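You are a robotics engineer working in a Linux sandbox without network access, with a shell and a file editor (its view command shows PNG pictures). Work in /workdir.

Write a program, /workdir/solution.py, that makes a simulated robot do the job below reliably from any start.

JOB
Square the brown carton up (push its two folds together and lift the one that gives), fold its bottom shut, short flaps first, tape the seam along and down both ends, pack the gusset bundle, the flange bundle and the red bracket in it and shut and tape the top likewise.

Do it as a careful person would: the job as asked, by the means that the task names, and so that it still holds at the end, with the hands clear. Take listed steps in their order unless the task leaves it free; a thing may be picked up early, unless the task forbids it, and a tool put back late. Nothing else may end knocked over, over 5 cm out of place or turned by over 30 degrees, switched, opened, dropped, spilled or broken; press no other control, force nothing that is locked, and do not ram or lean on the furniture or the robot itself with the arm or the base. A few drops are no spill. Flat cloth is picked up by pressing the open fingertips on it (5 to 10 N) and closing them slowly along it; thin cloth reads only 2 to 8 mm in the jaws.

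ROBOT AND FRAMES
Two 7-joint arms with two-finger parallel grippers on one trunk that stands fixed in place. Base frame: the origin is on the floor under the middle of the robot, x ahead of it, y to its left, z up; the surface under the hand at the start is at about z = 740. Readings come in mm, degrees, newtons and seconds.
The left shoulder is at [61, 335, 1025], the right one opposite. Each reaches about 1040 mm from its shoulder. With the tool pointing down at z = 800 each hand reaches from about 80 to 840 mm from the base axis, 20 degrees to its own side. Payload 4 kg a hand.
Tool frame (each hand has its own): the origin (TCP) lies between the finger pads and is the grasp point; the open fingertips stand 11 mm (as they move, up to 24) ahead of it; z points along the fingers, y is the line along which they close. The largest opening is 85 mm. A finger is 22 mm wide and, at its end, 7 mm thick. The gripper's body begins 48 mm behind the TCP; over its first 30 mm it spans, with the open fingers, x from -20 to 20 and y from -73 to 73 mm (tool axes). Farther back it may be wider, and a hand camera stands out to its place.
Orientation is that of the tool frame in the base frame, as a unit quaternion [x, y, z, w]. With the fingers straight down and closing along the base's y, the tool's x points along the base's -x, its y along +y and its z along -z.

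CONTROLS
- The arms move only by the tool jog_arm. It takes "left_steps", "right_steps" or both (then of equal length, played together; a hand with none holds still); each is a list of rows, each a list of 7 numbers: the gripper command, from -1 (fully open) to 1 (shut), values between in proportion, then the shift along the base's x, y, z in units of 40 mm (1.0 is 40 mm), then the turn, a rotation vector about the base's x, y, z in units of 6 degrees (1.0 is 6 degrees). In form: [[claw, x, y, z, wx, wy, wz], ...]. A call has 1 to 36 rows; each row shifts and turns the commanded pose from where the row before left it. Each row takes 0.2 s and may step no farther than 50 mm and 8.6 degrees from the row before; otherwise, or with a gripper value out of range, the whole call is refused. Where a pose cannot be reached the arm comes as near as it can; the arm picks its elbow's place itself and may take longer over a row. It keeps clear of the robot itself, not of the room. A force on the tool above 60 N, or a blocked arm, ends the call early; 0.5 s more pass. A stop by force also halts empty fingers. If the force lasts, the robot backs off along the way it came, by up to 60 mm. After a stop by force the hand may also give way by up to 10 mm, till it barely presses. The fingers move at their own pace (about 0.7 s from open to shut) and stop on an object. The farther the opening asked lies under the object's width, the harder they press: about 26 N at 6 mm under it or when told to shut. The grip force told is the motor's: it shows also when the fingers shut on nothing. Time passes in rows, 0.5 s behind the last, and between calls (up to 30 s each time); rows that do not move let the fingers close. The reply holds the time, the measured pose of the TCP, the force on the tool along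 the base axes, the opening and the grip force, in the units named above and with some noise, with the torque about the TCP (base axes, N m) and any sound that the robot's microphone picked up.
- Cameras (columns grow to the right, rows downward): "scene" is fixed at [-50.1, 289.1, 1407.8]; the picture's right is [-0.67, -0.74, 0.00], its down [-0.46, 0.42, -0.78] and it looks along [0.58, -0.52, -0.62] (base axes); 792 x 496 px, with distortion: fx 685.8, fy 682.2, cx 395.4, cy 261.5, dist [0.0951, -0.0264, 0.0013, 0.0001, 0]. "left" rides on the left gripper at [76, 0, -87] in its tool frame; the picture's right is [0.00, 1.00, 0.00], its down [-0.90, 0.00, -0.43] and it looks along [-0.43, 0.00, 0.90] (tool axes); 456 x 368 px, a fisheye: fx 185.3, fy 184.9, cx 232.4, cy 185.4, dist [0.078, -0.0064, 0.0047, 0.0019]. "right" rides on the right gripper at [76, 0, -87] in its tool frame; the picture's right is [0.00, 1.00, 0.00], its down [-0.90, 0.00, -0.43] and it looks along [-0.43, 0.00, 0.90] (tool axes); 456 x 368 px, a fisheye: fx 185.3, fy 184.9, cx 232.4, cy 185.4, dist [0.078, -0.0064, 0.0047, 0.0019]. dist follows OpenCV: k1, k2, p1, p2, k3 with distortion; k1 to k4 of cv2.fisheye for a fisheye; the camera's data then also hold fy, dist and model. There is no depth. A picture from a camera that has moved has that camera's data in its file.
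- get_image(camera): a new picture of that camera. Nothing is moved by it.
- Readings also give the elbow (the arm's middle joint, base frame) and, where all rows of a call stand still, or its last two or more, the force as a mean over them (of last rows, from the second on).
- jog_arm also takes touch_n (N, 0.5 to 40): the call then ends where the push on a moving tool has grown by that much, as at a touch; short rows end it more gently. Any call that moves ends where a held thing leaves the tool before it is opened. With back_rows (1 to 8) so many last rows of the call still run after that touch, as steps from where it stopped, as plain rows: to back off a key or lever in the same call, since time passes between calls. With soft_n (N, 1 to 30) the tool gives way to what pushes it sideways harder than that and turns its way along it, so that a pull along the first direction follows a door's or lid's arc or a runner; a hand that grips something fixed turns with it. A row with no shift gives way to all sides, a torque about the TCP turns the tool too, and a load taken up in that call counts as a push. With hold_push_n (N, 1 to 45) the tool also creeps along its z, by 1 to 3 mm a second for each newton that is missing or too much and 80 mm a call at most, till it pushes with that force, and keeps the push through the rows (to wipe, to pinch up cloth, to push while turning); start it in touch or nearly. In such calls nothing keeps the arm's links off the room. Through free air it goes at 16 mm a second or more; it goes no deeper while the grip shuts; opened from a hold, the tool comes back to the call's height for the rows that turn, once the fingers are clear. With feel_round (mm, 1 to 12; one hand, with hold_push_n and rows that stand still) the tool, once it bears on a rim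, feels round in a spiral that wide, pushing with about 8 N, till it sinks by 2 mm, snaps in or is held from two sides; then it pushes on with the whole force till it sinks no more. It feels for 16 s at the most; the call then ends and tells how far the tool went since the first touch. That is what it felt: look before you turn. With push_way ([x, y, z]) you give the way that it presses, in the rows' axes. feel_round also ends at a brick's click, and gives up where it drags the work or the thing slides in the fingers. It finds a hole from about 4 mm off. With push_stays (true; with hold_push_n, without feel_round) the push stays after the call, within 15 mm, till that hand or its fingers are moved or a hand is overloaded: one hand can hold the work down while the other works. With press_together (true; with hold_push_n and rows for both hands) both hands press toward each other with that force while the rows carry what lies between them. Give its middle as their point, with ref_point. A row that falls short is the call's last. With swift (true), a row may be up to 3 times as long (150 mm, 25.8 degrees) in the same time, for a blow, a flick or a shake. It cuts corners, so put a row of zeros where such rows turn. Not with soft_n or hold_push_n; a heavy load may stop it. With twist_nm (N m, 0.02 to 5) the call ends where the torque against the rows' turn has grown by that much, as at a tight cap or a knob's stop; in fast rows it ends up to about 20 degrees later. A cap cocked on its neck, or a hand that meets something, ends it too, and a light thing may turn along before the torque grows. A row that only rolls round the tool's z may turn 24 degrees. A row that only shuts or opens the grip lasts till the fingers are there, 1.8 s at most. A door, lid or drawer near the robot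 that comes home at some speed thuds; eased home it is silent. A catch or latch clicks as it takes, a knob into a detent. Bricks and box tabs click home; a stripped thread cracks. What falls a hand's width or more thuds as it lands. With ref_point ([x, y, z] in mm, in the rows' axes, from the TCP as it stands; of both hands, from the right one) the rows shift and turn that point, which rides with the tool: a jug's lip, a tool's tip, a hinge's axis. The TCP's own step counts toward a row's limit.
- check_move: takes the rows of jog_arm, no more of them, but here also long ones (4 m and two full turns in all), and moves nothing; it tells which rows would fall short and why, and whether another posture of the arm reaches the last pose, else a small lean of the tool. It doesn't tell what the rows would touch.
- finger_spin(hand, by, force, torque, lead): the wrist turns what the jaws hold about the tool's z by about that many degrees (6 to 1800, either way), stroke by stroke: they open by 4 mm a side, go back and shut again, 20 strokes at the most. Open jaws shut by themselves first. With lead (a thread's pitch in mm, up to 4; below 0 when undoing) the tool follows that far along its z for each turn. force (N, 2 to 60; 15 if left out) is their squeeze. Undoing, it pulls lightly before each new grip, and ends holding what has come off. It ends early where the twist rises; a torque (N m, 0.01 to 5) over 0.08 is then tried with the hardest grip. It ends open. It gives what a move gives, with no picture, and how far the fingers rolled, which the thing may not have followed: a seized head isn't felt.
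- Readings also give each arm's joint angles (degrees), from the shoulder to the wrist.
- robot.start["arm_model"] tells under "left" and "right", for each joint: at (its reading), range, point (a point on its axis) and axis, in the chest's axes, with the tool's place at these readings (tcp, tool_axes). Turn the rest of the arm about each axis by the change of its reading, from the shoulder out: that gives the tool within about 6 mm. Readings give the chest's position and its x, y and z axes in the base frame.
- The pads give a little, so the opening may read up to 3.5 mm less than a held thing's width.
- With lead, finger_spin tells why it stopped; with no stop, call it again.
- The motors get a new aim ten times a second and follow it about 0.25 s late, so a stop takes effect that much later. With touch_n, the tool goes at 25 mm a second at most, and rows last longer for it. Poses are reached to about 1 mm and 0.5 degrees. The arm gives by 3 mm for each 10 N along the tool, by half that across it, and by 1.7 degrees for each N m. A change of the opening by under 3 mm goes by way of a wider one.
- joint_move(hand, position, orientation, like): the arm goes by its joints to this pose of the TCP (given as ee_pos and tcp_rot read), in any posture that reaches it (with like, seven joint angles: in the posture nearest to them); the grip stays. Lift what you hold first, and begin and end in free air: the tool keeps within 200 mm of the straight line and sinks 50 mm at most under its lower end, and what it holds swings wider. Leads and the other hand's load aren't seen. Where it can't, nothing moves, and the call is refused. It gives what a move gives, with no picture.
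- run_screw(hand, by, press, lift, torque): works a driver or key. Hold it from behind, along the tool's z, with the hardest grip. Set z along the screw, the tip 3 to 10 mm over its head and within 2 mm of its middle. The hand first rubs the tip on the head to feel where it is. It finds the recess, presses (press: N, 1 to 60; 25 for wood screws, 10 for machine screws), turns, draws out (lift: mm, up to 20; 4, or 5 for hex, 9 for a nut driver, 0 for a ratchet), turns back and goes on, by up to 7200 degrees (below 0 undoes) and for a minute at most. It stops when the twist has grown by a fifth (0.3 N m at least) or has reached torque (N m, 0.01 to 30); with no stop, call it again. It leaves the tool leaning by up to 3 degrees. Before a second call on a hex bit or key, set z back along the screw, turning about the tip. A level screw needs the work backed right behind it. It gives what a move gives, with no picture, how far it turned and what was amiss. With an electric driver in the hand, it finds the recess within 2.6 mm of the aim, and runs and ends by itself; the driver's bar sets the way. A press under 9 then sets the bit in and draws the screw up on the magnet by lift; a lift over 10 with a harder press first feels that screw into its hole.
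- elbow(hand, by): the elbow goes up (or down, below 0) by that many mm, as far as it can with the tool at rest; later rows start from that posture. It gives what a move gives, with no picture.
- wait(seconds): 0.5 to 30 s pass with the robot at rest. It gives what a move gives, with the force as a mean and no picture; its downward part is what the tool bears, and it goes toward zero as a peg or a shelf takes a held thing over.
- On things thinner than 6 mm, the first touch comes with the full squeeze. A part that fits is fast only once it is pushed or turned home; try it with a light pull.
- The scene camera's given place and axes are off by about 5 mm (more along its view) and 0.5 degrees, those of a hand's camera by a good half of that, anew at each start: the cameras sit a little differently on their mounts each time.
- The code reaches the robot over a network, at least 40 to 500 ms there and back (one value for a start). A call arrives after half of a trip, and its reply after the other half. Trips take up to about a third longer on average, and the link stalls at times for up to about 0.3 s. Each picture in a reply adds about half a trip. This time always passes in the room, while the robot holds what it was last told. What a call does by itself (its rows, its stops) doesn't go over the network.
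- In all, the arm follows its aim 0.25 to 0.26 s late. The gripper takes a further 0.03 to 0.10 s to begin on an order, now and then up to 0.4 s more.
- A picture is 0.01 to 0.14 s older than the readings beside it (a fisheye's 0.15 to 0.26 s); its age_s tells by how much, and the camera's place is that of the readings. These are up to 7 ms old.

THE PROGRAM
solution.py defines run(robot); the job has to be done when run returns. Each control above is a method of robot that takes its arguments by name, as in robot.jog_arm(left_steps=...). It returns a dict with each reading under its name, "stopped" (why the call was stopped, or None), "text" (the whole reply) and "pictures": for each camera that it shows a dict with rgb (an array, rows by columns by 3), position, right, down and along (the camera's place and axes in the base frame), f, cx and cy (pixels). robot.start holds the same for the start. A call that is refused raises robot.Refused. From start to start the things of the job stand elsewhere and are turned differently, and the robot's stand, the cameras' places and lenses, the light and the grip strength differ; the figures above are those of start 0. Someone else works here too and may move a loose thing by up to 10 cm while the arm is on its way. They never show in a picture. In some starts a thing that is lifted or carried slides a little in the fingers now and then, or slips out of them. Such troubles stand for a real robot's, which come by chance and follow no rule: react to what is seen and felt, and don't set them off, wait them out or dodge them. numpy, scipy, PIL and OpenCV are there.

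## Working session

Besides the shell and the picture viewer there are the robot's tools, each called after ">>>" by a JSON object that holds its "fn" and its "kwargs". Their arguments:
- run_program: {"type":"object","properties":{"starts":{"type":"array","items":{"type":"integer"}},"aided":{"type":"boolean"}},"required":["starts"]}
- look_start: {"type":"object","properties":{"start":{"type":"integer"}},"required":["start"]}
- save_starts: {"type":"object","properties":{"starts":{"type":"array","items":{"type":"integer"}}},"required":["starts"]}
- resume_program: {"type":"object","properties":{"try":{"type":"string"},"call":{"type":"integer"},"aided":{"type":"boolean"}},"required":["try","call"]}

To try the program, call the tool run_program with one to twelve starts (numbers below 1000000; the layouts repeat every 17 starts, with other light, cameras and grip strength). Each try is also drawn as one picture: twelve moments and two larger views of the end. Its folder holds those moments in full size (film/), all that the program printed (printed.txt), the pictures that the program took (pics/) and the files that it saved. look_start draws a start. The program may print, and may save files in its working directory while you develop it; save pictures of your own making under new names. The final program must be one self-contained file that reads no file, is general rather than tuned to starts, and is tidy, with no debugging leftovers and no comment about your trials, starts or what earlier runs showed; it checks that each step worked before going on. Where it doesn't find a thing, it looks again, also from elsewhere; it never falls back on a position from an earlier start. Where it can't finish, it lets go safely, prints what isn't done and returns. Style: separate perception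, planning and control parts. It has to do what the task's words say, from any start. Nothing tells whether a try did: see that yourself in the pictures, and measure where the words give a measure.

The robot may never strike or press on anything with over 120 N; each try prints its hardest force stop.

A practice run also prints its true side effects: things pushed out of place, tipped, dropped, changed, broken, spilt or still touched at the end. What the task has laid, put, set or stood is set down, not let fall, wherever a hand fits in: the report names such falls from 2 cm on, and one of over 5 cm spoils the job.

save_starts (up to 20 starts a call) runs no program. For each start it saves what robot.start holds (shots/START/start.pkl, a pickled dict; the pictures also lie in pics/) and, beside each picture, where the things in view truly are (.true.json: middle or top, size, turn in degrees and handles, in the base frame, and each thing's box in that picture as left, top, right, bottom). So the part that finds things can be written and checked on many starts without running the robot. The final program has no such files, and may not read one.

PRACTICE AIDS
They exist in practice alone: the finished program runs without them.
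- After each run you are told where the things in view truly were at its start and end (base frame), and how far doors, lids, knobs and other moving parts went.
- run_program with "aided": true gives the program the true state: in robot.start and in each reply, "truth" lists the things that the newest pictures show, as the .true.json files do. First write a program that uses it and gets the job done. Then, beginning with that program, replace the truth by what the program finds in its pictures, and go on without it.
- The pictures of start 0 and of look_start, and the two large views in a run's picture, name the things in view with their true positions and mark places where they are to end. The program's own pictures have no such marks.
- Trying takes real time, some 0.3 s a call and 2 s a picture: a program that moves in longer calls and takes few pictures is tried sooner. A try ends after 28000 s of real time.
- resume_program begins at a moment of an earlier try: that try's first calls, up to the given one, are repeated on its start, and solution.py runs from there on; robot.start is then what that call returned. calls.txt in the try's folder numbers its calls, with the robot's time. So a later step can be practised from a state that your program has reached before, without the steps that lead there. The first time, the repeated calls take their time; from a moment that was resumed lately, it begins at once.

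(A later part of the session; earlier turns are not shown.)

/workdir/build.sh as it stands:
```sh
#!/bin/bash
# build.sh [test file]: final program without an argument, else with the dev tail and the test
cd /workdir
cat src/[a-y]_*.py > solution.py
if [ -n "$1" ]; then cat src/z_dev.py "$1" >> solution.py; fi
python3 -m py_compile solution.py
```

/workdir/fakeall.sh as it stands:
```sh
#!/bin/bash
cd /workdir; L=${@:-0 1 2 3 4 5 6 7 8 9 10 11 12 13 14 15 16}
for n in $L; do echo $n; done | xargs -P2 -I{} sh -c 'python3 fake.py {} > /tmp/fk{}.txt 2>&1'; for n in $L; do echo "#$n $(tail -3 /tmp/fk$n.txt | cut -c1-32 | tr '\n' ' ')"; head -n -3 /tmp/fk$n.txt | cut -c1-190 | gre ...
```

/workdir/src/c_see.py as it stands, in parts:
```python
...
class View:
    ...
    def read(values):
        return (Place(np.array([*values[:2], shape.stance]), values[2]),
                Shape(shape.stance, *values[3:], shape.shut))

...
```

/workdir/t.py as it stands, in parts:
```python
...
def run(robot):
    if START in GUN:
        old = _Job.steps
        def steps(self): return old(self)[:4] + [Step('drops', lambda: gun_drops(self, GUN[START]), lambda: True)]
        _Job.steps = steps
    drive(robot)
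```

```bash
cd /workdir && cat src/f_control.py; sed -n 1,230p src/g_steps.py
```

```text
# =============================================================================================
# Control
# =============================================================================================
ROW_TIME, ROW_SHIFT, ROW_TURN, MOST_ROWS = 0.2, 40.0, 6.0, 36


class Arms:
    """Turns hand paths into robot calls and keeps track of where the hands were told to be."""

    def __init__(self, robot):
        self.robot = robot
        self.reading = robot.start
        self.model = {hand: ArmModel(robot.start, hand) for hand in HANDS}
        self.aim = {hand: self.pose(hand)._replace(gap=FULL_GAP) for hand in HANDS}
        self.mount_error = {hand: mount_error(robot.start["pictures"][hand], self.pose(hand))
                            for hand in HANDS}
        self.heard = ""
        self.emptied_over = {}      # the point of the bench over which each hand last lost its load

    # ---- readings
    def pose(self, hand):
        return Pose(np.array(self.reading[hand + "_ee_pos"]),
                    Rotation.from_quat(self.reading[hand + "_tcp_rot"]).as_matrix(), self.gap(hand))

    def force(self, hand):
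        return np.array(self.reading[hand + "_force"])

    def joints(self, hand):
        return np.array(self.reading[hand + "_joint angles"])

    def gap(self, hand):
        return self.reading[hand + "_opening"]

    def squeeze(self, hand):
        return self.reading[hand + "_gripper_force"]

    def holds(self, hand):
        return self.gap(hand) > 12 and self.squeeze(hand) > 4

    def view(self, hand):
        picture = self.robot.get_image(camera=hand)["pictures"][hand]
        return View(picture, self.pose(hand), self.mount_error[hand])

    def note(self, reading):
        loaded = [hand for hand in HANDS if self.holds(hand)]
        self.reading = reading
        self.heard += " " + str(reading.get("heard") or "")
        for hand in loaded:
            if not self.holds(hand):
                self.emptied_over[hand] = np.array([*self.pose(hand).p[:2], BENCH])

    def wait(self, seconds):
        self.note(self.robot.wait(seconds=seconds))

    def take_aim_from_readings(self, *hands):
        for hand in hands:
            self.aim[hand] = self.pose(hand)._replace(gap=self.aim[hand].gap)

    # ---- motion
    def rows(self, paths, speed, turn, rest):
        """Rows that play the hands' paths together, and the aims that they end at."""
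        aim, rows = {hand: self.aim[hand] for hand in paths}, {hand: [] for hand in paths}
        for goals in zip(*paths.values()):
            steps = {hand: (goal.p - aim[hand].p, turn_between(aim[hand].R, goal.R))
                     for hand, goal in zip(paths, goals)}
            time = max(max(np.linalg.norm(shift) / speed, np.linalg.norm(spin) / turn)
                       for shift, spin in steps.values())
            count = max(1, int(np.ceil(time / ROW_TIME - 1e-6)))
            for hand, goal in zip(paths, goals):
                aim[hand] = goal._replace(gap=aim[hand].gap if goal.gap is None else goal.gap)
                shift, spin = steps[hand]
                row = [1 - 2 * aim[hand].gap / FULL_GAP,
                       *(shift / count / ROW_SHIFT), *(spin / count / ROW_TURN)]
                rows[hand] += [[float(v) for v in row]] * count
        for hand in paths:
            rows[hand] += [rows[hand][-1][:1] + [0.0] * 6] * rest
        return rows, aim

    def move(self, paths, speed=100, turn=25, rest=3, **options):
        """Play paths {hand: pose or poses}. Returns why the robot stopped early, or None."""
        paths = {hand: [path] if isinstance(path, Pose) else path for hand, path in paths.items()}
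        rows, aim = self.rows(paths, speed, turn, rest)
        for first in range(0, len(next(iter(rows.values()))), MOST_ROWS):
            steps = {hand + "_steps": rows[hand][first:first + MOST_ROWS] for hand in rows}
            self.note(self.robot.jog_arm(**steps, **options))
            if self.reading["stopped"]:
                break
        self.aim.update(aim)
        if self.reading["stopped"]:
            self.take_aim_from_readings(*HANDS)
        elif "out of reach" in self.reading["text"]:
            self.take_aim_from_readings(*paths)
            return "out of reach"
        return self.reading["stopped"]

    def play(self, paths, **options):
        """Play paths that must run to their end."""
        stop = self.move(paths, **options)
        if stop:
            raise Trouble(f"a hand was stopped ({stop})")

    def fly(self, goals, speed=220, turn=40, rest=3):
        flights = {hand: self.model[hand].flight(self.joints(hand), self.aim[hand], goal)
                   for hand, goal in goals.items()}
        count = max(map(len, flights.values()))
        return self.move({hand: resampled(self.aim[hand], flight, count)
                          for hand, flight in flights.items()}, speed, turn, rest)

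    def go(self, goals, **options):
        """Take hands through free air to {hand: pose}, and make sure that they get there."""
        for _ in range(4):
            stop = self.fly(goals, **options)
            if stop and "limit" in stop:
                raise Trouble(f"a hand met something on its way ({stop})")
            off = [hand for hand, goal in goals.items()
                   if np.linalg.norm(self.pose(hand).p - goal.p) > 4
                   or np.linalg.norm(turn_between(self.pose(hand).R, goal.R)) > 1.2]
            if not off:
                return
            self.take_aim_from_readings(*off)
        raise Trouble(f"the {off[0]} hand cannot get to where it is needed")

    def descend(self, goals):
        """Move into a narrow place, ready to stop at anything that is in the way."""
        if self.move(goals, touch_n=9):
            raise Trouble("something is in the way of the fingers")

    def grip(self, hand, gap, rest=4):
        self.move({hand: self.aim[hand]._replace(gap=gap)}, rest=rest)

    def rise(self, *hands, height=CLEAR_HEIGHT):
        """Lift hands to where they pass over everything on the bench."""
        goals = {hand: self.model[hand].raised(self.aim[hand], height) for hand in hands
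                 if self.aim[hand].p[2] < height - 20}
        if goals:
            self.move(goals, speed=220, rest=0)

    def prepare(self, paths):
        """Take hands over the top to the first of {hand: poses}, in postures that suit them all."""
        self.rise(*paths)
        highs = {hand: self.model[hand].raised(path[0]) for hand, path in paths.items()}
        for hand, path in paths.items():
            model, q, aim = self.model[hand], self.joints(hand), self.aim[hand]
            room = model.ease(q, [aim, *model.flight(q, aim, highs[hand]), *path])
            if room < 10:
                posture, best = model.best_posture([highs[hand], *path])
                if best > room + 2:
                    self.change_posture(hand, highs[hand], posture)
        firsts = {hand: path[0] for hand, path in paths.items()}
        if any(np.linalg.norm(highs[hand].p - firsts[hand].p) > 1 for hand in paths):
            self.fly(highs, rest=0)
        self.go(firsts)

    def swing_elbow(self, hand, swivel):
        posture = self.model[hand].posture(self.aim[hand], swivel)
        if np.abs(posture - self.joints(hand)).max() > 10:
            self.change_posture(hand, self.aim[hand], posture)

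    def change_posture(self, hand, pose, like):
        try:
            self.note(self.robot.joint_move(
                hand=hand, position=pose.p.tolist(), like=like.tolist(),
                orientation=Rotation.from_matrix(pose.R).as_quat().tolist()))
        except self.robot.Refused:
            return
        self.aim[hand] = pose._replace(gap=self.aim[hand].gap)
        if self.reading["stopped"]:
            self.take_aim_from_readings(*HANDS)


class Roller:
    """Runs the roller of the held gun over the carton.

    The robot keeps up the push by itself. Each roll goes on from where the last one ended, so
    what the hand creeps for that carries over and makes up for errors in what was seen.
    """

    def __init__(self, arms, carton, hold, roll):
        self.arms, self.carton, self.hold, self.roll = arms, carton, hold, roll
        self.weight, self.gap = arms.force("right") * Z, arms.gap("right")

    def drift(self, hand):
        return hand.p - hand_for_roll(self.carton, self.roll, self.hold).p

    def glide(self, *rolls, rest=3, **options):
        drift, path = self.drift(self.arms.aim["right"]), []
        for goal in rolls:
            count = int(abs(goal.pitch - self.roll.pitch) / 3) + 1
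            path += [hand_for_roll(self.carton,
                                   Roll(*(a + k * (b - a) for a, b in zip(self.roll, goal))),
                                   self.hold) for k in np.linspace(0, 1, count + 1)[1:]]
            self.roll = goal
        self.arms.play({"right": [shifted(pose, drift) for pose in path]},
                       speed=30, turn=14, rest=rest, **options)
        if abs(self.arms.gap("right") - self.gap) > 6:
            raise Trouble("the tape gun has given way in the fingers")
        if np.linalg.norm(self.drift(self.arms.pose("right"))) > 28:
            raise Trouble("the roller does not meet the carton where it should")

    def press(self, *rolls):
        """Roll on through these, pushing as each says."""
        for roll in rolls:
            wanted, normal = np.linalg.norm(roll.push), self.carton.R @ unit(roll.push)
            for _ in range(3):
                self.glide(roll, rest=5, push_way=(-normal).tolist(), hold_push_n=float(wanted))
                if (self.arms.force("right") - self.weight) @ normal > 0.7 * wanted:
                    break


def resampled(start, path, count):
    """The path from `start` as `count` evenly spread poses."""
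    poses = [start] + path
    marks = np.linspace(0, len(path), count + 1)[1:]
    firsts = np.minimum(marks.astype(int), len(path) - 1)
    return [between(poses[i], poses[i + 1], mark - i) for i, mark in zip(firsts, marks)]


# =============================================================================================
# The job
# =============================================================================================
OTHER = {"left": "right", "right": "left"}
ATTEMPTS = 7

SEARCH_PATTERN = np.array([[0, 0, 0], [-30, 130, 0], [-30, -130, 0], [110, 0, 0], [-110, 0, 0],
                           [110, -260, 0], [110, 260, 0]])

# act() tries the step; done() looks whether it has worked; needed: later steps depend on it.
Step = namedtuple("Step", "name act done needed", defaults=[True])


class Worker:
    """What the parts of the job share: the arms, and the carton as it was last seen."""

    def __init__(self, robot):
        self.arms = Arms(robot)
        self.carton, self.shape = at_height(FOLDING_SPOT, LYING), None

    def search(self, hand, around, find, name):
        """Look down at a point, then at points beside it, till find(view, aside) gives something."""
        for aside in SEARCH_PATTERN:
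            self.arms.prepare({OTHER[hand]: [parked(OTHER[hand])],
                               hand: [looking(self.arms.model[hand], around + aside)]})
            found = find(self.arms.view(hand), aside)
            if found:
                return found
        raise Trouble(f"the {name} is not to be seen")

    def look_for_carton(self, *shapes, hand="right"):
        """Find the carton in one of these shapes, the likeliest first."""
        def find(view, aside):
            guess = Place(self.carton.origin + aside / 2, self.carton.yaw)
            return find_carton([view], guess, shapes, 90 if aside.any() else 30)

        self.carton, self.shape = self.search(hand, self.carton.origin, find, "carton")
        return self.shape

    def carton_stayed(self, *hands):
        """Look at the carton from where the hands are: is it about where it was thought to be?"""
        before = self.carton
        found = find_carton([self.arms.view(hand) for hand in hands], before, [self.shape])
        if not found:
            self.look_for_carton(self.shape, hand="left" if self.arms.holds("right") else "right")
            return False
        self.carton, self.shape = found[0], self.shape._replace(shear=found[1].shear)
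        return self.carton.agrees(before, 15, 6)

    def reach_carton(self, plan, spot=None):
        """Bring the hands to the first of the steps plan(), once the carton is seen to stay."""
        for _ in range(3):
            if spot:
                self.slide_to(spot)
            self.arms.prepare(in_turn(plan()))
            if self.carton_stayed(*plan()[0]):
                self.arms.go(plan()[0])
                return plan()[1:]
        raise Trouble("the carton does not stay where it was seen")

    def clamp(self, beside, tight):
        """Come down beside the carton's ends and press on them."""
        self.arms.descend(beside)
        self.arms.play(tight, speed=30)
        if min(END[hand] * self.arms.force(hand) @ self.carton.along for hand in HANDS) < 3:
            self.let_go()
            raise Trouble("the carton is not between the hands")

    def let_go(self):
        """Part the hands from the carton's ends and lift them past it."""
        left, right = (self.arms.pose(hand).p for hand in HANDS)
        self.carton = at_height(Place((left + right) / 2, heading_of(right - left)), self.shape.stance)
        aims = dict(self.arms.aim)
        apart, above = ({hand: shifted(aims[hand], END[hand] * out * self.carton.along + up * Z)
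                         for hand in HANDS} for out, up in ((25, 0), (45, 130)))
        if self.arms.move(apart, speed=40):
            self.arms.go(apart)
        self.arms.go(above)

    def slide_to(self, spot):
        """Slide the standing carton to a spot, unless it is there."""
        goal = at_height(spot, self.shape.stance)
        if self.carton.agrees(goal, 20, 6):
            return
        beside, tight, *way = self.reach_carton(lambda: sliding(self.arms.model, self.carton, goal))
        self.clamp(beside, tight)
        self.arms.move(in_turn(way), speed=60, turn=20)
        self.let_go()


class Forming(Worker):
    """Squaring the carton, standing it up and turning it over, and folding its flaps."""

    def square(self):
        arms = self.arms
        if not self.shape:
            self.look_for_carton(FLAT)
        shear = self.shape.shear

        def plan():
            return [lifted(on_folds(self.carton, shear, -16, -16), 100),
                    on_folds(self.carton, shear, -9, -9), *squaring(self.carton, shear)[0]]

        beside, *raising = self.reach_carton(plan)
        stop = arms.move(beside, touch_n=9)
        if stop:
            if shear < 10:
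                self.make_room("left" if "left hand" in stop else "right")
            raise Trouble("there was no room for the fingers beside a fold")
        arms.play(on_folds(self.carton, shear, *((18, 13) if shear < 10 else (5, 2))), speed=25)
        arms.play(in_turn(raising[:3]), speed=40, rest=2)
        arms.play(in_turn(raising[3:]), speed=60)
        self.carton = squaring(self.carton, shear)[1]
        arms.move({"right": shifted(raising[-1]["right"], 48 * Z + 15 * self.carton.along)}, speed=30)
        arms.move({"right": shifted(arms.aim["right"], 60 * Z),
                   "left": shifted(arms.aim["left"], 100 * Z - 30 * self.carton.along)})

    def make_room(self, hand):
        """Press on the flat carton and draw it away from what lies beside this hand's fold."""
        before, self.carton = self.carton, self.carton.moved(-16 * END[hand])
        self.arms.play(in_turn([lifted(self.arms.aim, 40), on_flat_carton(before, 15)]), rest=0)
        self.arms.play(in_turn([on_flat_carton(before, 0), on_flat_carton(self.carton, 0),
                                on_flat_carton(self.carton, 20)]), speed=20)

    def is_square(self):
        return self.look_for_carton(*ON_ITS_SIDE).shear > SQUARE_ENOUGH

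    def carry(self, stages, spot=None):
        """Clamp the carton between the hands, take it through stages() and set it down."""
        def clamps(stage, half):
            return both_hands(clamp_from_side, stage[0], half, *stage[1:])

        def plan():
            first, *others = stages()
            return [lifted(clamps((*first[:2], first[2] + 15), 145), 110), clamps(first, 135),
                    *[clamps(stage, 105) for stage in (first, *others)]]

        beside, tight, *way, down = self.reach_carton(plan, spot)
        self.clamp(beside, tight)
        if not self.arms.move(in_turn(way), turn=28):
            self.arms.move(down, speed=15, touch_n=4)
        self.let_go()

    def stand_up(self):
        if self.shape.shear < SQUARE_ENOUGH:
            self.square()
        else:
            self.carry(lambda: standing_up(self.carton, self.shape.shear))

    def is_inverted(self):
        return self.look_for_carton(Shape(INVERTED), *ON_ITS_SIDE).stance == INVERTED

    def turn_over(self):
        if self.shape.stance == LYING:
            self.stand_up()
        else:
            self.carry(lambda: turning_over(self.carton), FOLDING_SPOT)

    def is_upright(self):
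        return self.look_for_carton(Shape(UPRIGHT), shut(INVERTED), shut(LYING)).stance == UPRIGHT

    def fold(self, on_flap, start, angle, rest):
        """Fold two facing flaps past `rest`, hold them there to set the creases, and let go."""
        def steps(first, last):
            angles = np.linspace(first, last, int(abs(last - first) / 12) + 2)
            return [both_hands(on_flap, self.carton, a) for a in angles]

        def plan():
            beside = both_hands(on_flap, self.carton, start, 20)
            return [lifted(beside, 95), beside, *steps(start, angle)]

        beside, *folding = self.reach_carton(plan, FOLDING_SPOT)
        self.arms.descend(beside)
        self.arms.play(in_turn(folding), speed=60)
        self.arms.wait(20)
        self.arms.move(in_turn(steps(angle, rest - 10)), speed=60)
        self.arms.move(lifted(self.arms.aim, 90), speed=150)

    def fold_short(self):
        """The top flaps are not pushed as deep as the bottom ones, for the goods lie under them."""
        deepest = 160 if self.shape.stance == INVERTED else 144
        self.fold(on_short_flap, np.clip(self.shape.short, 0, 70), deepest, SHORT_REST)

    def short_are_folded(self):
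        shapes = [Shape(self.shape.stance, 90, short) for short in (SHORT_REST, 60, 30, 0)]
        return self.look_for_carton(*shapes).short > SHORT_REST - 12

    def fold_long(self):
        self.fold(on_long_flap, np.clip(self.shape.long, 0, 30), 96, LONG_REST)

    def long_are_folded(self):
        shapes = [Shape(self.shape.stance, 90, SHORT_REST, long) for long in (LONG_REST, 25, 0)]
        return self.look_for_carton(*shapes).long > LONG_REST - 11


class Taping(Worker):
    """Taking the tape gun, running it over the seam and putting it back."""

    def __init__(self, robot):
        super().__init__(robot)
        self.gun_near = GUN_SIDE    # where to look for the gun
        self.gun_home = None        # where it was taken from, till it is seen to lie there again
        self.hold = None
        self.light_gap = 20.0
        self.taped = set()          # the stances in which a strip has been laid in one piece

    def tape(self):
        self.return_gun()
        self.slide_to(TAPING_SPOT)
        place, lie = self.look_for_gun()
        if lie is not FACE_UP:
            self.gun_home = place
            raise Trouble("the tape gun does not lie face up")
        place = self.take_gun(place, lie)
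        try:
            self.bring_gun_to_seam(place)
            self.lay_tape()
            self.bring_gun_from_seam()
        except Trouble:
            self.withdraw()
            raise
        self.put_gun_down()

    def is_taped(self):
        """Look at the seam from above and from both ends; a glare hides tape only in one view."""
        ajar = [Shape(self.shape.stance, 90, SHORT_REST, long) for long in (LONG_REST, 75)]
        shape = self.look_for_carton(shut(self.shape.stance), *ajar)
        if not (shape.shut and shape.stance in self.taped):
            return False
        from_above = tape_contrasts([self.arms.view("right")], self.carton)
```

```bash
cd /workdir && sed -n 231,568p src/g_steps.py
```

```text
        self.reach_carton(lambda: [both_hands(clamp_from_above, self.carton, 130, 150, FULL_GAP)])
        from_ends = tape_contrasts([self.arms.view(hand) for hand in HANDS], self.carton)
        return np.maximum(from_above, from_ends).min() >= TAPE_CONTRAST

    def return_gun(self):
        """If the gun has fallen, bring it back to where it lay, and right it there."""
        for _ in range(4):
            astray = self.gun_astray()
            if not astray:
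                return
            place, lie = astray
            if lie is FACE_UP or not place.agrees(self.gun_home, 90, 35):
                self.fetch_gun(place, lie)
            elif lie is FACE_DOWN:
                self.turn_gun_over(place)
            else:
                self.tip_gun_over(place, lie)
        raise Trouble("the tape gun does not come to lie as it lay")

    def gun_is_back(self):
        return not self.gun_astray()

    def gun_astray(self):
        """The gun's place and lie, unless it lies as it was found."""
        found = self.gun_home and self.look_for_gun()
        return self.gun_home and found

    def look_for_gun(self):
        found = self.search("right", self.gun_near, lambda view, _: find_gun(view), "tape gun")
        self.note_gun(*found)
        return found

    def note_gun(self, place, lie):
        self.gun_near = place.origin
        if self.gun_home and lie is FACE_UP and place.agrees(self.gun_home, 25, 15):
            self.gun_home = None

    def fetch_gun(self, place, lie):
        place = self.take_gun(place, lie)
        if self.arms.holds("right") and place.agrees(self.gun_home, 250, 70):
            way = skimming(place, gun_hanging(self.gun_home, self.hold), self.hold)
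            self.arms.play({"right": way}, speed=150, turn=30)
        self.put_gun_down()

    def tip_gun_over(self, place, lie):
        over, beside, pushed = way = way_to_tip_gun(place, lie)
        self.arms.prepare({"right": way})
        self.arms.descend({"right": beside})
        self.arms.move({"right": pushed}, touch_n=9)

    def turn_gun_over(self, place):
        """Turn the gun that lies face down over, end over end, and leave it where it belongs."""
        arms = self.arms
        (on_end, *lifting), flight, laying = way_to_turn_gun(arms.model["right"], place, self.gun_home)
        arms.prepare({"right": [shifted(on_end, 90 * Z)._replace(gap=55), on_end, *lifting,
                                *flight, *laying]})
        arms.descend({"right": on_end})
        self.grip_lightly()
        arms.move({"right": lifting}, speed=80)
        arms.grip("right", 0)
        arms.move({"right": flight}, speed=150, turn=30)
        if arms.holds("right"):
            arms.move({"right": shifted(laying[0], -50 * Z)}, speed=25, touch_n=2)
            arms.grip("right", self.light_gap)
            height = arms.aim["right"].p[2]
            arms.move({"right": [shifted(pose, min(0.0, height - pose.p[2]) * Z) for pose in laying]},
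                      speed=60)
        arms.grip("right", 45)
        self.gun_near = arms.emptied_over["right"]

    def take_gun(self, place, lie):
        """Lift the gun by its handle just off the bench. Returns where it lay."""
        arms, taking = self.arms, partial(taking_gun, as_if_face_up(place, lie))
        slant = arms.model["right"].easiest(taking, (GRIP_SLANT, 10, 0, -12), 12)
        arms.prepare({"right": taking(slant)})
        found = find_gun_again(arms.view("right"), place)
        if not found:
            raise Trouble("the tape gun is no longer where it was seen")
        place = as_if_face_up(*found)
        _, near, on_handle, *lifting = taking_gun(place, slant)
        arms.go({"right": near})
        arms.descend({"right": on_handle})
        self.grip_lightly()
        self.gun_home, self.hold = self.gun_home or place, gun_hold(HELD_SLANT, *ON_HANDLE)
        arms.move({"right": lifting}, speed=60)
        arms.grip("right", 0)
        self.see_hold()
        return place

    def grip_lightly(self):
        gap = self.light_gap
        for _ in range(3):
            self.arms.grip("right", gap)
            if self.arms.squeeze("right") > 7:
                self.light_gap = gap
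                return
            gap -= 0.3 * (9 - self.arms.squeeze("right"))
        self.arms.grip("right", 45)
        raise Trouble("the tape gun's handle is not between the fingers")

    def see_hold(self):
        """Look how the gun sits in the hand. Returns whether it is seen there."""
        hold = self.arms.holds("right") and find_hold(self.arms.view("right"))
        self.hold = hold or self.hold
        return bool(hold)

    def put_gun_down(self):
        """Lay the gun where it was taken from, if the hand still has it."""
        arms = self.arms
        if not self.hold:
            return

        def on_tip(share):
            hanging = hand_on_gun(gun_hanging(self.gun_home, self.hold), self.hold)
            pitch = share * max(0.0, slant_of(self.hold) - GRIP_SLANT)
            return hand_on_gun(gun_on_tip(self.gun_home, pitch), self.hold)._replace(R=hanging.R)

        if arms.holds("right") and np.linalg.norm(arms.aim["right"].p - on_tip(1).p) > 45:
            arms.rise("right", height=GUN_FLIGHT_HEIGHT)
            arms.go({"right": arms.model["right"].raised(on_tip(1), GUN_FLIGHT_HEIGHT)}, turn=30)
            arms.go({"right": shifted(on_tip(1), 35 * Z)})
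        if arms.holds("right"):
            self.see_hold()
            arms.go({"right": shifted(on_tip(1), 15 * Z)})
        if arms.holds("right"):
            arms.move({"right": shifted(on_tip(1), -2 * Z)}, speed=30)
            arms.grip("right", self.light_gap)
            arms.move({"right": [on_tip(share) for share in (0.7, 0.4, 0.2, 0.05)]}, speed=50)
        arms.grip("right", 45)
        self.hold, self.gun_near = None, arms.emptied_over["right"]
        if arms.aim["right"].p[2] < BENCH + 100:
            arms.move({"right": shifted(arms.aim["right"], -110 * arms.aim["right"].R[:, 2])})
            found = find_gun_again(arms.view("right"), self.gun_home)
            if found:
                self.note_gun(*found)

    def withdraw(self):
        """Take the gun off the carton, and then the left hand that may be pinning it."""
        arms, hold = self.arms, self.hold
        arms.take_aim_from_readings("right")
        aim = arms.aim["right"]
        along, _, up = self.carton.local(aim.p + aim.R @ hold.R.T @ (ROLLER - hold.p))
        away = shifted(aim, np.clip(along / 6, -20, 20) * self.carton.along + 10 * Z)
        arms.move({"right": [away, shifted(away, Z * max(0.0, 110 - up))]}, speed=60)
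        arms.rise("left")

    def hold_shut(self, along):
        """Press both long flaps down with the left hand; that also pins the carton."""
        up = -6
        for _ in range(6):
            self.arms.play({"left": holding_down(self.carton, along, up)}, speed=50)
            push = self.arms.force("left")[2]
            if push > 14:
                return
            up -= np.clip(17 - push, 2, 8)
        raise Trouble("the left hand does not find the carton's top")

    def leave_top(self, along):
        for up, across in ((30, 0), (60, -130)):
            self.arms.go({"left": holding_down(self.carton, along, up, across)}, speed=100)

    def bring_gun_to_seam(self, place):
        arms = self.arms
        self.reach_carton(lambda: [{"left": looking(arms.model["left"], self.carton.origin)}])
        if not self.carton.agrees(at_height(TAPING_SPOT, self.shape.stance), 30, 8):
            raise Trouble("the carton has been moved from where it is to be taped")
        arms.prepare({"left": [holding_down(self.carton, 75, 70, -150),
                               holding_down(self.carton, 75, -20)]})
        way = [hand_for_roll(self.carton, roll, self.hold) for roll in TO_SEAM]
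        if arms.holds("right"):
            arms.move({"right": [*way_to_carton(place, self.carton, self.hold), way[0]]},
                      speed=150, turn=30, rest=0)
        if not arms.holds("right"):
            raise Trouble("the tape gun has slipped out of the hand")
        arms.go({"right": way[0]}, turn=30)
        arms.swing_elbow("right", TAPING_SWIVEL)
        arms.play({"right": way[1:]}, speed=150, turn=30)
        if not self.see_hold() or slant_of(self.hold) < 35:
            raise Trouble("the tape gun does not sit in the fingers as it should")
        arms.go({"right": hand_for_roll(self.carton, TO_SEAM[-1], self.hold)})

    def lay_tape(self):
        arms = self.arms
        arms.go({"left": holding_down(self.carton, 75, 70)})
        self.hold_shut(75)
        arms.wait(1.5)
        roller = Roller(arms, self.carton, self.hold, TO_SEAM[-1])
        roller.press(*FIRST_TAIL)
        arms.heard = ""
        roller.press(*OVER_FIRST_EDGE)
        self.leave_top(75)
        roller.press(*ALONG_SEAM)
        roller.glide(*TO_EDGE)
        arms.go({"left": holding_down(self.carton, 0, 30)})
        self.hold_shut(0)
        roller.glide(*ROUND_EDGE)
        roller.press(*DOWN_SECOND_END)
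        if "snap" not in arms.heard:
            self.taped.add(self.shape.stance)
        roller.press(*SECOND_TAIL)
        arms.heard = ""
        for roll in CUTTING:
            roller.press(roll)
            if "snap" in arms.heard:
                break
        roller.glide(FROM_SEAM[0], rest=0)

    def bring_gun_from_seam(self):
        arms = self.arms
        arms.take_aim_from_readings("right")
        arms.play({"right": [hand_for_roll(self.carton, FROM_SEAM[1], self.hold),
                             *way_to_carton(self.gun_home, self.carton, self.hold)[::-1]]},
                  speed=150, turn=30)
        self.leave_top(0)


class Packing(Worker):
    """Taking the goods and setting them in the carton."""

    def __init__(self, robot):
        super().__init__(robot)
        self.filled = {good.colour: 0.0 for good in GOODS}      # areas seen in the carton
        self.dropped = {}                                       # where a good left the hand

    def pack(self, good):
        self.slide_to(FOLDING_SPOT)
        place, side = self.take_good(good)

        def in_carton(up):
            return in_slot(good, self.carton, side, up)

        try:
            for _ in range(3):
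                self.arms.go({"left": in_carton(200)})
                if self.carton_stayed("left"):
                    break
        except Trouble:
            self.set_down(good, partial(on_good, good, place))
            raise
        self.set_down(good, in_carton)

    def is_packed(self, good):
        self.look_for_carton(Shape(UPRIGHT), hand="left")
        area = area_packed(good.colour, self.arms.view("left"), self.carton)
        if area < self.filled[good.colour] + 600:
            return False
        self.filled[good.colour] = area
        return True

    def take_good(self, good):
        arms, model = self.arms, self.arms.model["left"]

        def find(view, _=None):
            return find_good(good, view, self.carton, self.dropped.get(good))

        for _ in range(3):
            place = self.search("left", self.dropped.get(good, GOODS_SIDE), find, good.name)
            place, side, path = way_to_pack(model, good, place, self.carton)
            arms.prepare({"left": path})
            seen = find(arms.view("left"))
            if seen and good.symmetric:
                seen = Place(seen.origin, nearest_turn(seen.yaw, place.yaw, 180))
            if seen and seen.agrees(place, 15, 8):
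                break
        else:
            raise Trouble(f"the {good.name} does not stay where it was seen")
        arms.go({"left": on_good(good, seen, 45, 72)})
        arms.descend({"left": on_good(good, seen)})
        arms.grip("left", 0, rest=5)
        if not arms.holds("left"):
            raise Trouble(f"the {good.name} is not between the fingers")
        arms.move({"left": [on_good(good, seen, 50), model.raised(on_good(good, seen), CARRY_HEIGHT)]})
        return seen, side

    def set_down(self, good, pose_at):
        """Lower the good through pose_at(height) till it touches, and leave it there."""
        arms = self.arms
        if arms.holds("left"):
            arms.go({"left": pose_at(200)})
        if arms.holds("left"):
            arms.move({"left": [pose_at(95), pose_at(30)]}, speed=80)
        if arms.holds("left"):
            arms.move({"left": pose_at(-8)}, speed=25, touch_n=5)
            arms.move({"left": shifted(arms.aim["left"], Z)._replace(gap=arms.gap("left") + 11)}, rest=4)
        else:
            print(f"The {good.name} has slipped out of the hand.")
            self.dropped[good] = arms.emptied_over["left"]
        arms.move({"left": shifted(arms.aim["left"], -60 * arms.aim["left"].R[:, 2])}, speed=60)
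        arms.go({"left": pose_at(200)}, rest=3)


class Job(Forming, Taping, Packing):
    def steps(self):
        return [Step("square the carton up", self.square, self.is_square),
                Step("stand it bottom up", self.stand_up, self.is_inverted),
                *self.closing("bottom"),
                Step("turn it over", self.turn_over, self.is_upright),
                *[Step(f"pack the {good.name}", partial(self.pack, good), partial(self.is_packed, good))
                  for good in GOODS],
                *self.closing("top")]

    def closing(self, end):
        return [Step(f"fold the short {end} flaps", self.fold_short, self.short_are_folded),
                Step(f"fold the long {end} flaps", self.fold_long, self.long_are_folded),
                Step(f"tape the {end}", self.tape, self.is_taped),
                Step(f"put the tape gun back after the {end}", self.return_gun, self.gun_is_back,
                     needed=False)]

    def attempt(self, step, part):
        """Run a part of a step, once the gun is out of the hand. Trouble ends with the hands up."""
        try:
            self.put_gun_down()
            return part()
        except (Trouble, self.arms.robot.Refused) as trouble:
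            print(f"Trying to {step.name}: {trouble}.")
            self.arms.rise(*HANDS)
            return False

    def perform(self, step):
        for _ in range(ATTEMPTS):
            self.attempt(step, step.act)
            if self.attempt(step, step.done):
                return True
            print(f"Not yet done: {step.name}.")
        return False


def run(robot):
    job = Job(robot)
    undone = []
    for step in job.steps():
        if any(earlier.needed for earlier in undone) or not job.perform(step):
            undone.append(step)
    job.arms.rise(*HANDS)
    if undone:
        print("Not done: " + ", ".join(step.name for step in undone) + ".")
    else:
        print("The carton is packed, shut and taped.")
```

```bash
cd /workdir && python3 - <<'E'
import re
s=open('t.py').read()
i=s.index('GUN = {'); j=s.index('def run(robot)')
s=s[:i]+'''GUN = {114: [('to', .75), ('back', .55), ('to', .9), ('to', .38), ('back', .7)], 115: [('to', 1), ('to', .38), ('to', .8), ('back', .62), ('to', .62)],
       116: [('to', .85), ('back', .62), ('to', .65), ('back', .5), ('to', .95)], 117: [('to', .7), ('back', .58), ('to', .88), ('to', .42), ('to', .78)],
       118: [('to', .8), ('to', .34), ('to', .68), ('back', .66), ('to', 1)], 119: [('to', .9), ('back', .52), ('to', .72), ('to', .6), ('to', .83)],
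       120: [('to', .62), ('to', .77), ('back', .6), ('to', .97), ('to', .4)], 121: [('to', .85), ('to', .66), ('to', .36), ('to', .74), ('back', 0)]}
'''+s[j:]
open('t.py','w').write(s)
E
./build.sh t.py && time ./fakeall.sh 2>&1 | tail -25
```

```text
[359] 896s | l [509 -107 1075] F[0. 0. 20.] g85/0 q[26 44 -4
#7 15 The carton is packed, shut and t cpu 12 
[360] 894s | l [509 -107 1075] F[0. 0. 20.] g85/0 q[26 43 -4
#8 16 The carton is packed, shut and t cpu 12 
[31] search<look_for_carton 85s | l [440 -24 1075] q[-33 58 -63 116 -76 41 -118] | r [440 -366 1075] q[-42 47 0 91 -55 117 -123] !! right J6 limit
[361] 915s | l [509 -107 1075] F[0. 0. 20.] g85/0 q[27 43 -3
#9 14 The carton is packed, shut and t cpu 12 
[15] search<look_for_carton 44s | l [450 -100 1075] q[-1 40 -47 76 -23 63 -94] | r [380 -273 1075] q[17 32 -28 83 33 116 -158] !! right J6 limit
[358] 890s | l [509 -107 1075] F[0. 0. 20.] g85/0 q[29 42 -3
#10 21 The carton is packed, shut and t cpu 11 
[365] 941s | l [509 -107 1075] F[0. 0. 20.] g85/0 q[32 41 -2
#11 16 The carton is packed, shut and t cpu 11 
[361] 896s | l [509 -107 1075] F[0. 0. 20.] g85/0 q[25 45 -4
#12 19 The carton is packed, shut and t cpu 13 
[364] 928s | l [509 -107 1075] F[0. 0. 20.] g85/0 q[32 41 -2
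#13 15 The carton is packed, shut and t cpu 12 
[360] 900s | l [509 -107 1075] F[0. 0. 20.] g85/0 q[28 43 -3
#14 19 The carton is packed, shut and t cpu 12 
[364] 921s | l [509 -107 1075] F[0. 0. 20.] g85/0 q[26 44 -4
#15 17 The carton is packed, shut and t cpu 12 
[362] 905s | l [509 -107 1075] F[0. 0. 20.] g85/0 q[26 44 -4
#16 19 The carton is packed, shut and t cpu 11 
[14] square 43s | l [395 -169 765] q[1 78 -59 94 24 19 -114] | r [349 -303 877] q[16 45 -28 106 39 87 -176] !! right J7 limit
[15] square 46s | r [344 -317 925] q[14 38 -29 107 37 91 -171] !! right J7 limit
[364] 927s | l [509 -107 1075] F[0. 0. 20.] g85/0 q[32 41 -2
real	1m54.759s
user	3m25.150s
sys	0m2.116s
```

>>> {"fn": "run_program", "kwargs": {"starts": [114,115,116,117,118,119,120,121,122,123,124,125], "aided": true}}

```text
start 114: the program ran to its end; ended at 528 s after 174 calls; force stops 0; side effects: none; picture: runs/064_start114/film.png
truly, at the start (base frame, mm): brown carton middle [366.0, -111.0, 742.0], turned -75.0 degrees; gusset bundle middle [629.0, 166.0, 754.0], turned 96.0 degrees; brown carton inside top [325.0, -121.0, 818.0], turned -75.0 degrees; flange bundle middle [534.0, 155.0, 757.0], turned 96.0 degrees; red bracket middle [440.0, 145.0, 763.0], turned 96.0 degrees; brown carton back top flap middle [487.0, -234.0, 751.0], turned to 0.0 degrees (shut 90.0, open 0.0); carton leaflet middle [733.0, -210.0, 873.0], turned -110.0 degrees; brown carton back wall middle [404.0, -256.0, 751.0], turned to 178.0 degrees (shut 90.0, open 0.0); brown carton front top flap middle [449.0, -89.0, 742.0], turned to 0.0 degrees (shut 90.0, open 0.0); green goods tray middle [534.0, 155.0, 745.0], turned 96.0 degrees; brown carton left top flap middle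 [437.0, -56.0, 748.0], turned to 0.0 degrees (shut 90.0, open 0.0); brown carton left wall middle [357.0, -77.0, 748.0], turned to 2.0 degrees (shut 90.0, open 0.0); brown carton back bottom flap middle [320.0, -277.0, 751.0], turned to 0.0 degrees (shut 90.0, open 0.0); brown carton front bottom flap middle [282.0, -132.0, 742.0], turned to 0.0 degrees (shut 90.0, open 0.0); brown carton left bottom flap middle [277.0, -97.0, 748.0], turned to 0.0 degrees (shut 90.0, open 0.0)
truly, at the end (base frame, mm): brown carton middle [335.0, -153.0, 864.0], turned -131.0 degrees; gusset bundle middle [629.0, 166.0, 754.0], turned 96.0 degrees; brown carton inside top [393.0, -204.0, 906.0], turned -131.0 degrees; flange bundle middle [534.0, 155.0, 757.0], turned 96.0 degrees; red bracket middle [440.0, 145.0, 763.0], turned 96.0 degrees; red tape gun middle [419.0, -762.0, 789.0], turned 67.0 degrees; brown carton left bottom flap middle [438.0, -149.0, 903.0], turned to 97.2 degrees (shut 90.0, open 0.0); brown carton left wall middle [464.0, -122.0, 864.0], turned to 87.4 degrees (shut 90.0, open 0.0); brown carton front bottom flap middle [358.0, -173.0, 935.0], turned to 53.1 degrees (shut 90.0, open 0.0); green goods tray middle [534.0, 155.0, 745.0], turned 96.0 degrees; black plug middle [493.0, -845.0, 749.0], turned -90.0 degrees; black hose middle [358.0, -895.0, 744.0]; brown carton left top flap middle [464.0, -122.0, 782.0], turned to -0.0 degrees (shut 90.0, open 0.0); black plug middle [493.0, -945.0, 749.0], turned -90.0 degrees; brown carton back bottom flap middle [423.0, -239.0, 935.0], turned to 53.1 degrees (shut 90.0, open 0.0); brown carton front top flap middle [335.0, -154.0, 778.0], turned to 0.4 degrees (shut 90.0, open 0.0)
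truly, parts that move: brown carton back top flap turns from 90 (shut) to 0 (open) degrees: 0 at the start, 0 to 1.5 on the way, -0 at the end; brown carton back wall turns from 90 (shut) to 0 (open) degrees: 178 at the start, 45 to 178 on the way, 92.6 at the end; brown carton front top flap turns from 90 (shut) to 0 (open) degrees: 0 at the start, 0 to 1.2 on the way, 0.4 at the end; brown carton left top flap turns from 90 (shut) to 0 (open) degrees: 0 at the start, 0 to 0 on the way, -0 at the end; brown carton left wall turns from 90 (shut) to 0 (open) degrees: 2 at the start, 2 to 135 on the way, 87.4 at the end; brown carton back bottom flap turns from 90 (shut) to 0 (open) degrees: 0 at the start, 0 to 90.5 on the way, 53.1 at the end; brown carton front bottom flap turns from 90 (shut) to 0 (open) degrees: 0 at the start, 0 to 90.5 on the way, 53.1 at the end; brown carton left bottom flap turns from 90 (shut) to 0 (open) degrees: 0 at the start, 0 to 159.7 on the way, 97.2 at the end
Trying to put back: the tape gun does not come to lie as it lay.
Not yet done: put back.
Trying to put back: something is in the way of the fingers.
Not yet done: put back.
The carton is packed, shut and taped.

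start 115: the program ran to its end; ended at 379 s after 112 calls; force stops 0; side effects: none; picture: runs/064_start115/film.png
truly, at the start (base frame, mm): brown carton middle [414.0, -178.0, 742.0], turned -90.0 degrees; gusset bundle middle [397.0, 185.0, 754.0], turned -137.0 degrees; brown carton inside top [372.0, -178.0, 818.0], turned -90.0 degrees; flange bundle middle [461.0, 115.0, 757.0], turned -137.0 degrees; red bracket middle [526.0, 45.0, 763.0], turned -137.0 degrees; green goods tray middle [461.0, 115.0, 745.0], turned -137.0 degrees; brown carton back top flap middle [501.0, -328.0, 751.0], turned to 0.0 degrees (shut 90.0, open 0.0); brown carton back wall middle [415.0, -328.0, 751.0], turned to 178.0 degrees (shut 90.0, open 0.0); brown carton front top flap middle [500.0, -178.0, 742.0], turned to 0.0 degrees (shut 90.0, open 0.0); brown carton back bottom flap middle [328.0, -328.0, 751.0], turned to 0.0 degrees (shut 90.0, open 0.0); brown carton left top flap middle [496.0, -143.0, 748.0], turned to 0.0 degrees (shut 90.0, open 0.0); brown carton left wall middle [414.0, -143.0, 748.0], turned to 2.0 degrees (shut 90.0, open 0.0); brown carton front bottom flap middle [328.0, -178.0, 742.0], turned to 0.0 degrees (shut 90.0, open 0.0); brown carton left bottom flap middle [331.0, -143.0, 748.0], turned to 0.0 degrees (shut 90.0, open 0.0); carton leaflet middle [782.0, -171.0, 873.0], turned -95.0 degrees; red tape gun middle [482.0, -627.0, 769.0], turned 21.0 degrees
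truly, at the end (base frame, mm): brown carton middle [307.0, -218.0, 864.0], turned -147.0 degrees; gusset bundle middle [397.0, 185.0, 754.0], turned -137.0 degrees; brown carton inside top [349.0, -282.0, 906.0], turned -147.0 degrees; flange bundle middle [461.0, 115.0, 757.0], turned -137.0 degrees; red bracket middle [526.0, 45.0, 763.0], turned -137.0 degrees; red tape gun middle [608.0, -69.0, 789.0], turned -119.0 degrees; brown carton left wall middle [440.0, -222.0, 864.0], turned to 87.4 degrees (shut 90.0, open 0.0); brown carton left bottom flap middle [407.0, -242.0, 904.0], turned to 97.1 degrees (shut 90.0, open 0.0); brown carton front bottom flap middle [323.0, -244.0, 935.0], turned to 53.3 degrees (shut 90.0, open 0.0); carton leaflet middle [783.0, -171.0, 873.0], turned -95.0 degrees; green goods tray middle [461.0, 115.0, 745.0], turned -137.0 degrees; brown carton back bottom flap middle [369.0, -324.0, 935.0], turned to 53.3 degrees (shut 90.0, open 0.0); brown carton left top flap middle [439.0, -223.0, 782.0], turned to 1.4 degrees (shut 90.0, open 0.0); brown carton back wall middle [386.0, -350.0, 864.0], turned to 92.6 degrees (shut 90.0, open 0.0); brown carton right bottom flap middle [285.0, -326.0, 904.0], turned to 96.7 degrees (shut 90.0, open 0.0); brown carton front top flap middle [307.0, -219.0, 778.0], turned to 1.4 degrees (shut 90.0, open 0.0)
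truly, parts that move: brown carton back top flap turns from 90 (shut) to 0 (open) degrees: 0 at the start, -0.3 to 1.6 on the way, -0.3 at the end; brown carton back wall turns from 90 (shut) to 0 (open) degrees: 178 at the start, 45 to 178 on the way, 92.6 at the end; brown carton front top flap turns from 90 (shut) to 0 (open) degrees: 0 at the start, -0.2 to 2.7 on the way, 1.4 at the end; brown carton back bottom flap turns from 90 (shut) to 0 (open) degrees: 0 at the start, 0 to 90.6 on the way, 53.3 at the end; brown carton left top flap turns from 90 (shut) to 0 (open) degrees: 0 at the start, 0 to 1.4 on the way, 1.4 at the end; brown carton left wall turns from 90 (shut) to 0 (open) degrees: 2 at the start, 2 to 135 on the way, 87.4 at the end; brown carton front bottom flap turns from 90 (shut) to 0 (open) degrees: 0 at the start, 0 to 90.6 on the way, 53.3 at the end; brown carton left bottom flap turns from 90 (shut) to 0 (open) degrees: 0 at the start, 0 to 159.8 on the way, 97.1 at the end
Trying to put back: something is in the way of the fingers.
Not yet done: put back.
Trying to put back: something is in the way of the fingers.
Not yet done: put back.
The carton is packed, shut and taped.

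start 116: the program ran to its end; ended at 389 s after 144 calls; force stops 0; side effects: none; picture: runs/064_start116/film.png
truly, at the start (base frame, mm): gusset bundle middle [370.0, 203.0, 754.0], turned -87.0 degrees; brown carton inside top [448.0, -135.0, 818.0], turned -75.0 degrees; flange bundle middle [465.0, 207.0, 757.0], turned -87.0 degrees; red bracket middle [560.0, 211.0, 763.0], turned -87.0 degrees; brown carton left bottom flap middle [400.0, -111.0, 748.0], turned to 0.0 degrees (shut 90.0, open 0.0); brown carton front bottom flap middle [405.0, -146.0, 742.0], turned to 0.0 degrees (shut 90.0, open 0.0); brown carton left wall middle [479.0, -90.0, 748.0], turned to 2.0 degrees (shut 90.0, open 0.0); green goods tray middle [465.0, 207.0, 745.0], turned -87.0 degrees; brown carton back bottom flap middle [444.0, -291.0, 751.0], turned to 0.0 degrees (shut 90.0, open 0.0); brown carton back wall middle [527.0, -269.0, 751.0], turned to 178.0 degrees (shut 90.0, open 0.0); brown carton left top flap middle [559.0, -69.0, 748.0], turned to 0.0 degrees (shut 90.0, open 0.0); brown carton front top flap middle [572.0, -101.0, 742.0], turned to 0.0 degrees (shut 90.0, open 0.0); brown carton right bottom flap middle [457.0, -324.0, 744.0], turned to -0.0 degrees (shut 90.0, open 0.0); brown carton right wall middle [536.0, -303.0, 744.0], turned to 2.0 degrees (shut 90.0, open 0.0); brown carton back top flap middle [610.0, -246.0, 751.0], turned to 0.0 degrees (shut 90.0, open 0.0); brown carton right top flap middle [616.0, -281.0, 744.0], turned to -0.0 degrees (shut 90.0, open 0.0)
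truly, at the end (base frame, mm): brown carton middle [348.0, -183.0, 864.0], turned -145.0 degrees; gusset bundle middle [370.0, 203.0, 754.0], turned -87.0 degrees; flange bundle middle [465.0, 207.0, 757.0], turned -87.0 degrees; red bracket middle [560.0, 211.0, 763.0], turned -87.0 degrees; brown carton left bottom flap middle [449.0, -203.0, 905.0], turned to 94.3 degrees (shut 90.0, open 0.0); brown carton left wall middle [481.0, -183.0, 864.0], turned to 87.4 degrees (shut 90.0, open 0.0); brown carton front bottom flap middle [366.0, -208.0, 935.0], turned to 53.1 degrees (shut 90.0, open 0.0); red tape gun middle [689.0, -74.0, 805.0], turned -167.0 degrees; green goods tray middle [465.0, 207.0, 745.0], turned -87.0 degrees; brown carton back bottom flap middle [414.0, -287.0, 935.0], turned to 53.1 degrees (shut 90.0, open 0.0); brown carton left top flap middle [481.0, -183.0, 782.0], turned to 0.8 degrees (shut 90.0, open 0.0); brown carton back wall middle [432.0, -312.0, 864.0], turned to 92.6 degrees (shut 90.0, open 0.0); brown carton front top flap middle [348.0, -183.0, 778.0], turned to 0.5 degrees (shut 90.0, open 0.0); brown carton right bottom flap middle [331.0, -291.0, 905.0], turned to 95.2 degrees (shut 90.0, open 0.0); carton leaflet middle [896.0, -53.0, 873.0], turned -90.0 degrees; brown carton back top flap middle [432.0, -311.0, 778.0], turned to 0.4 degrees (shut 90.0, open 0.0)
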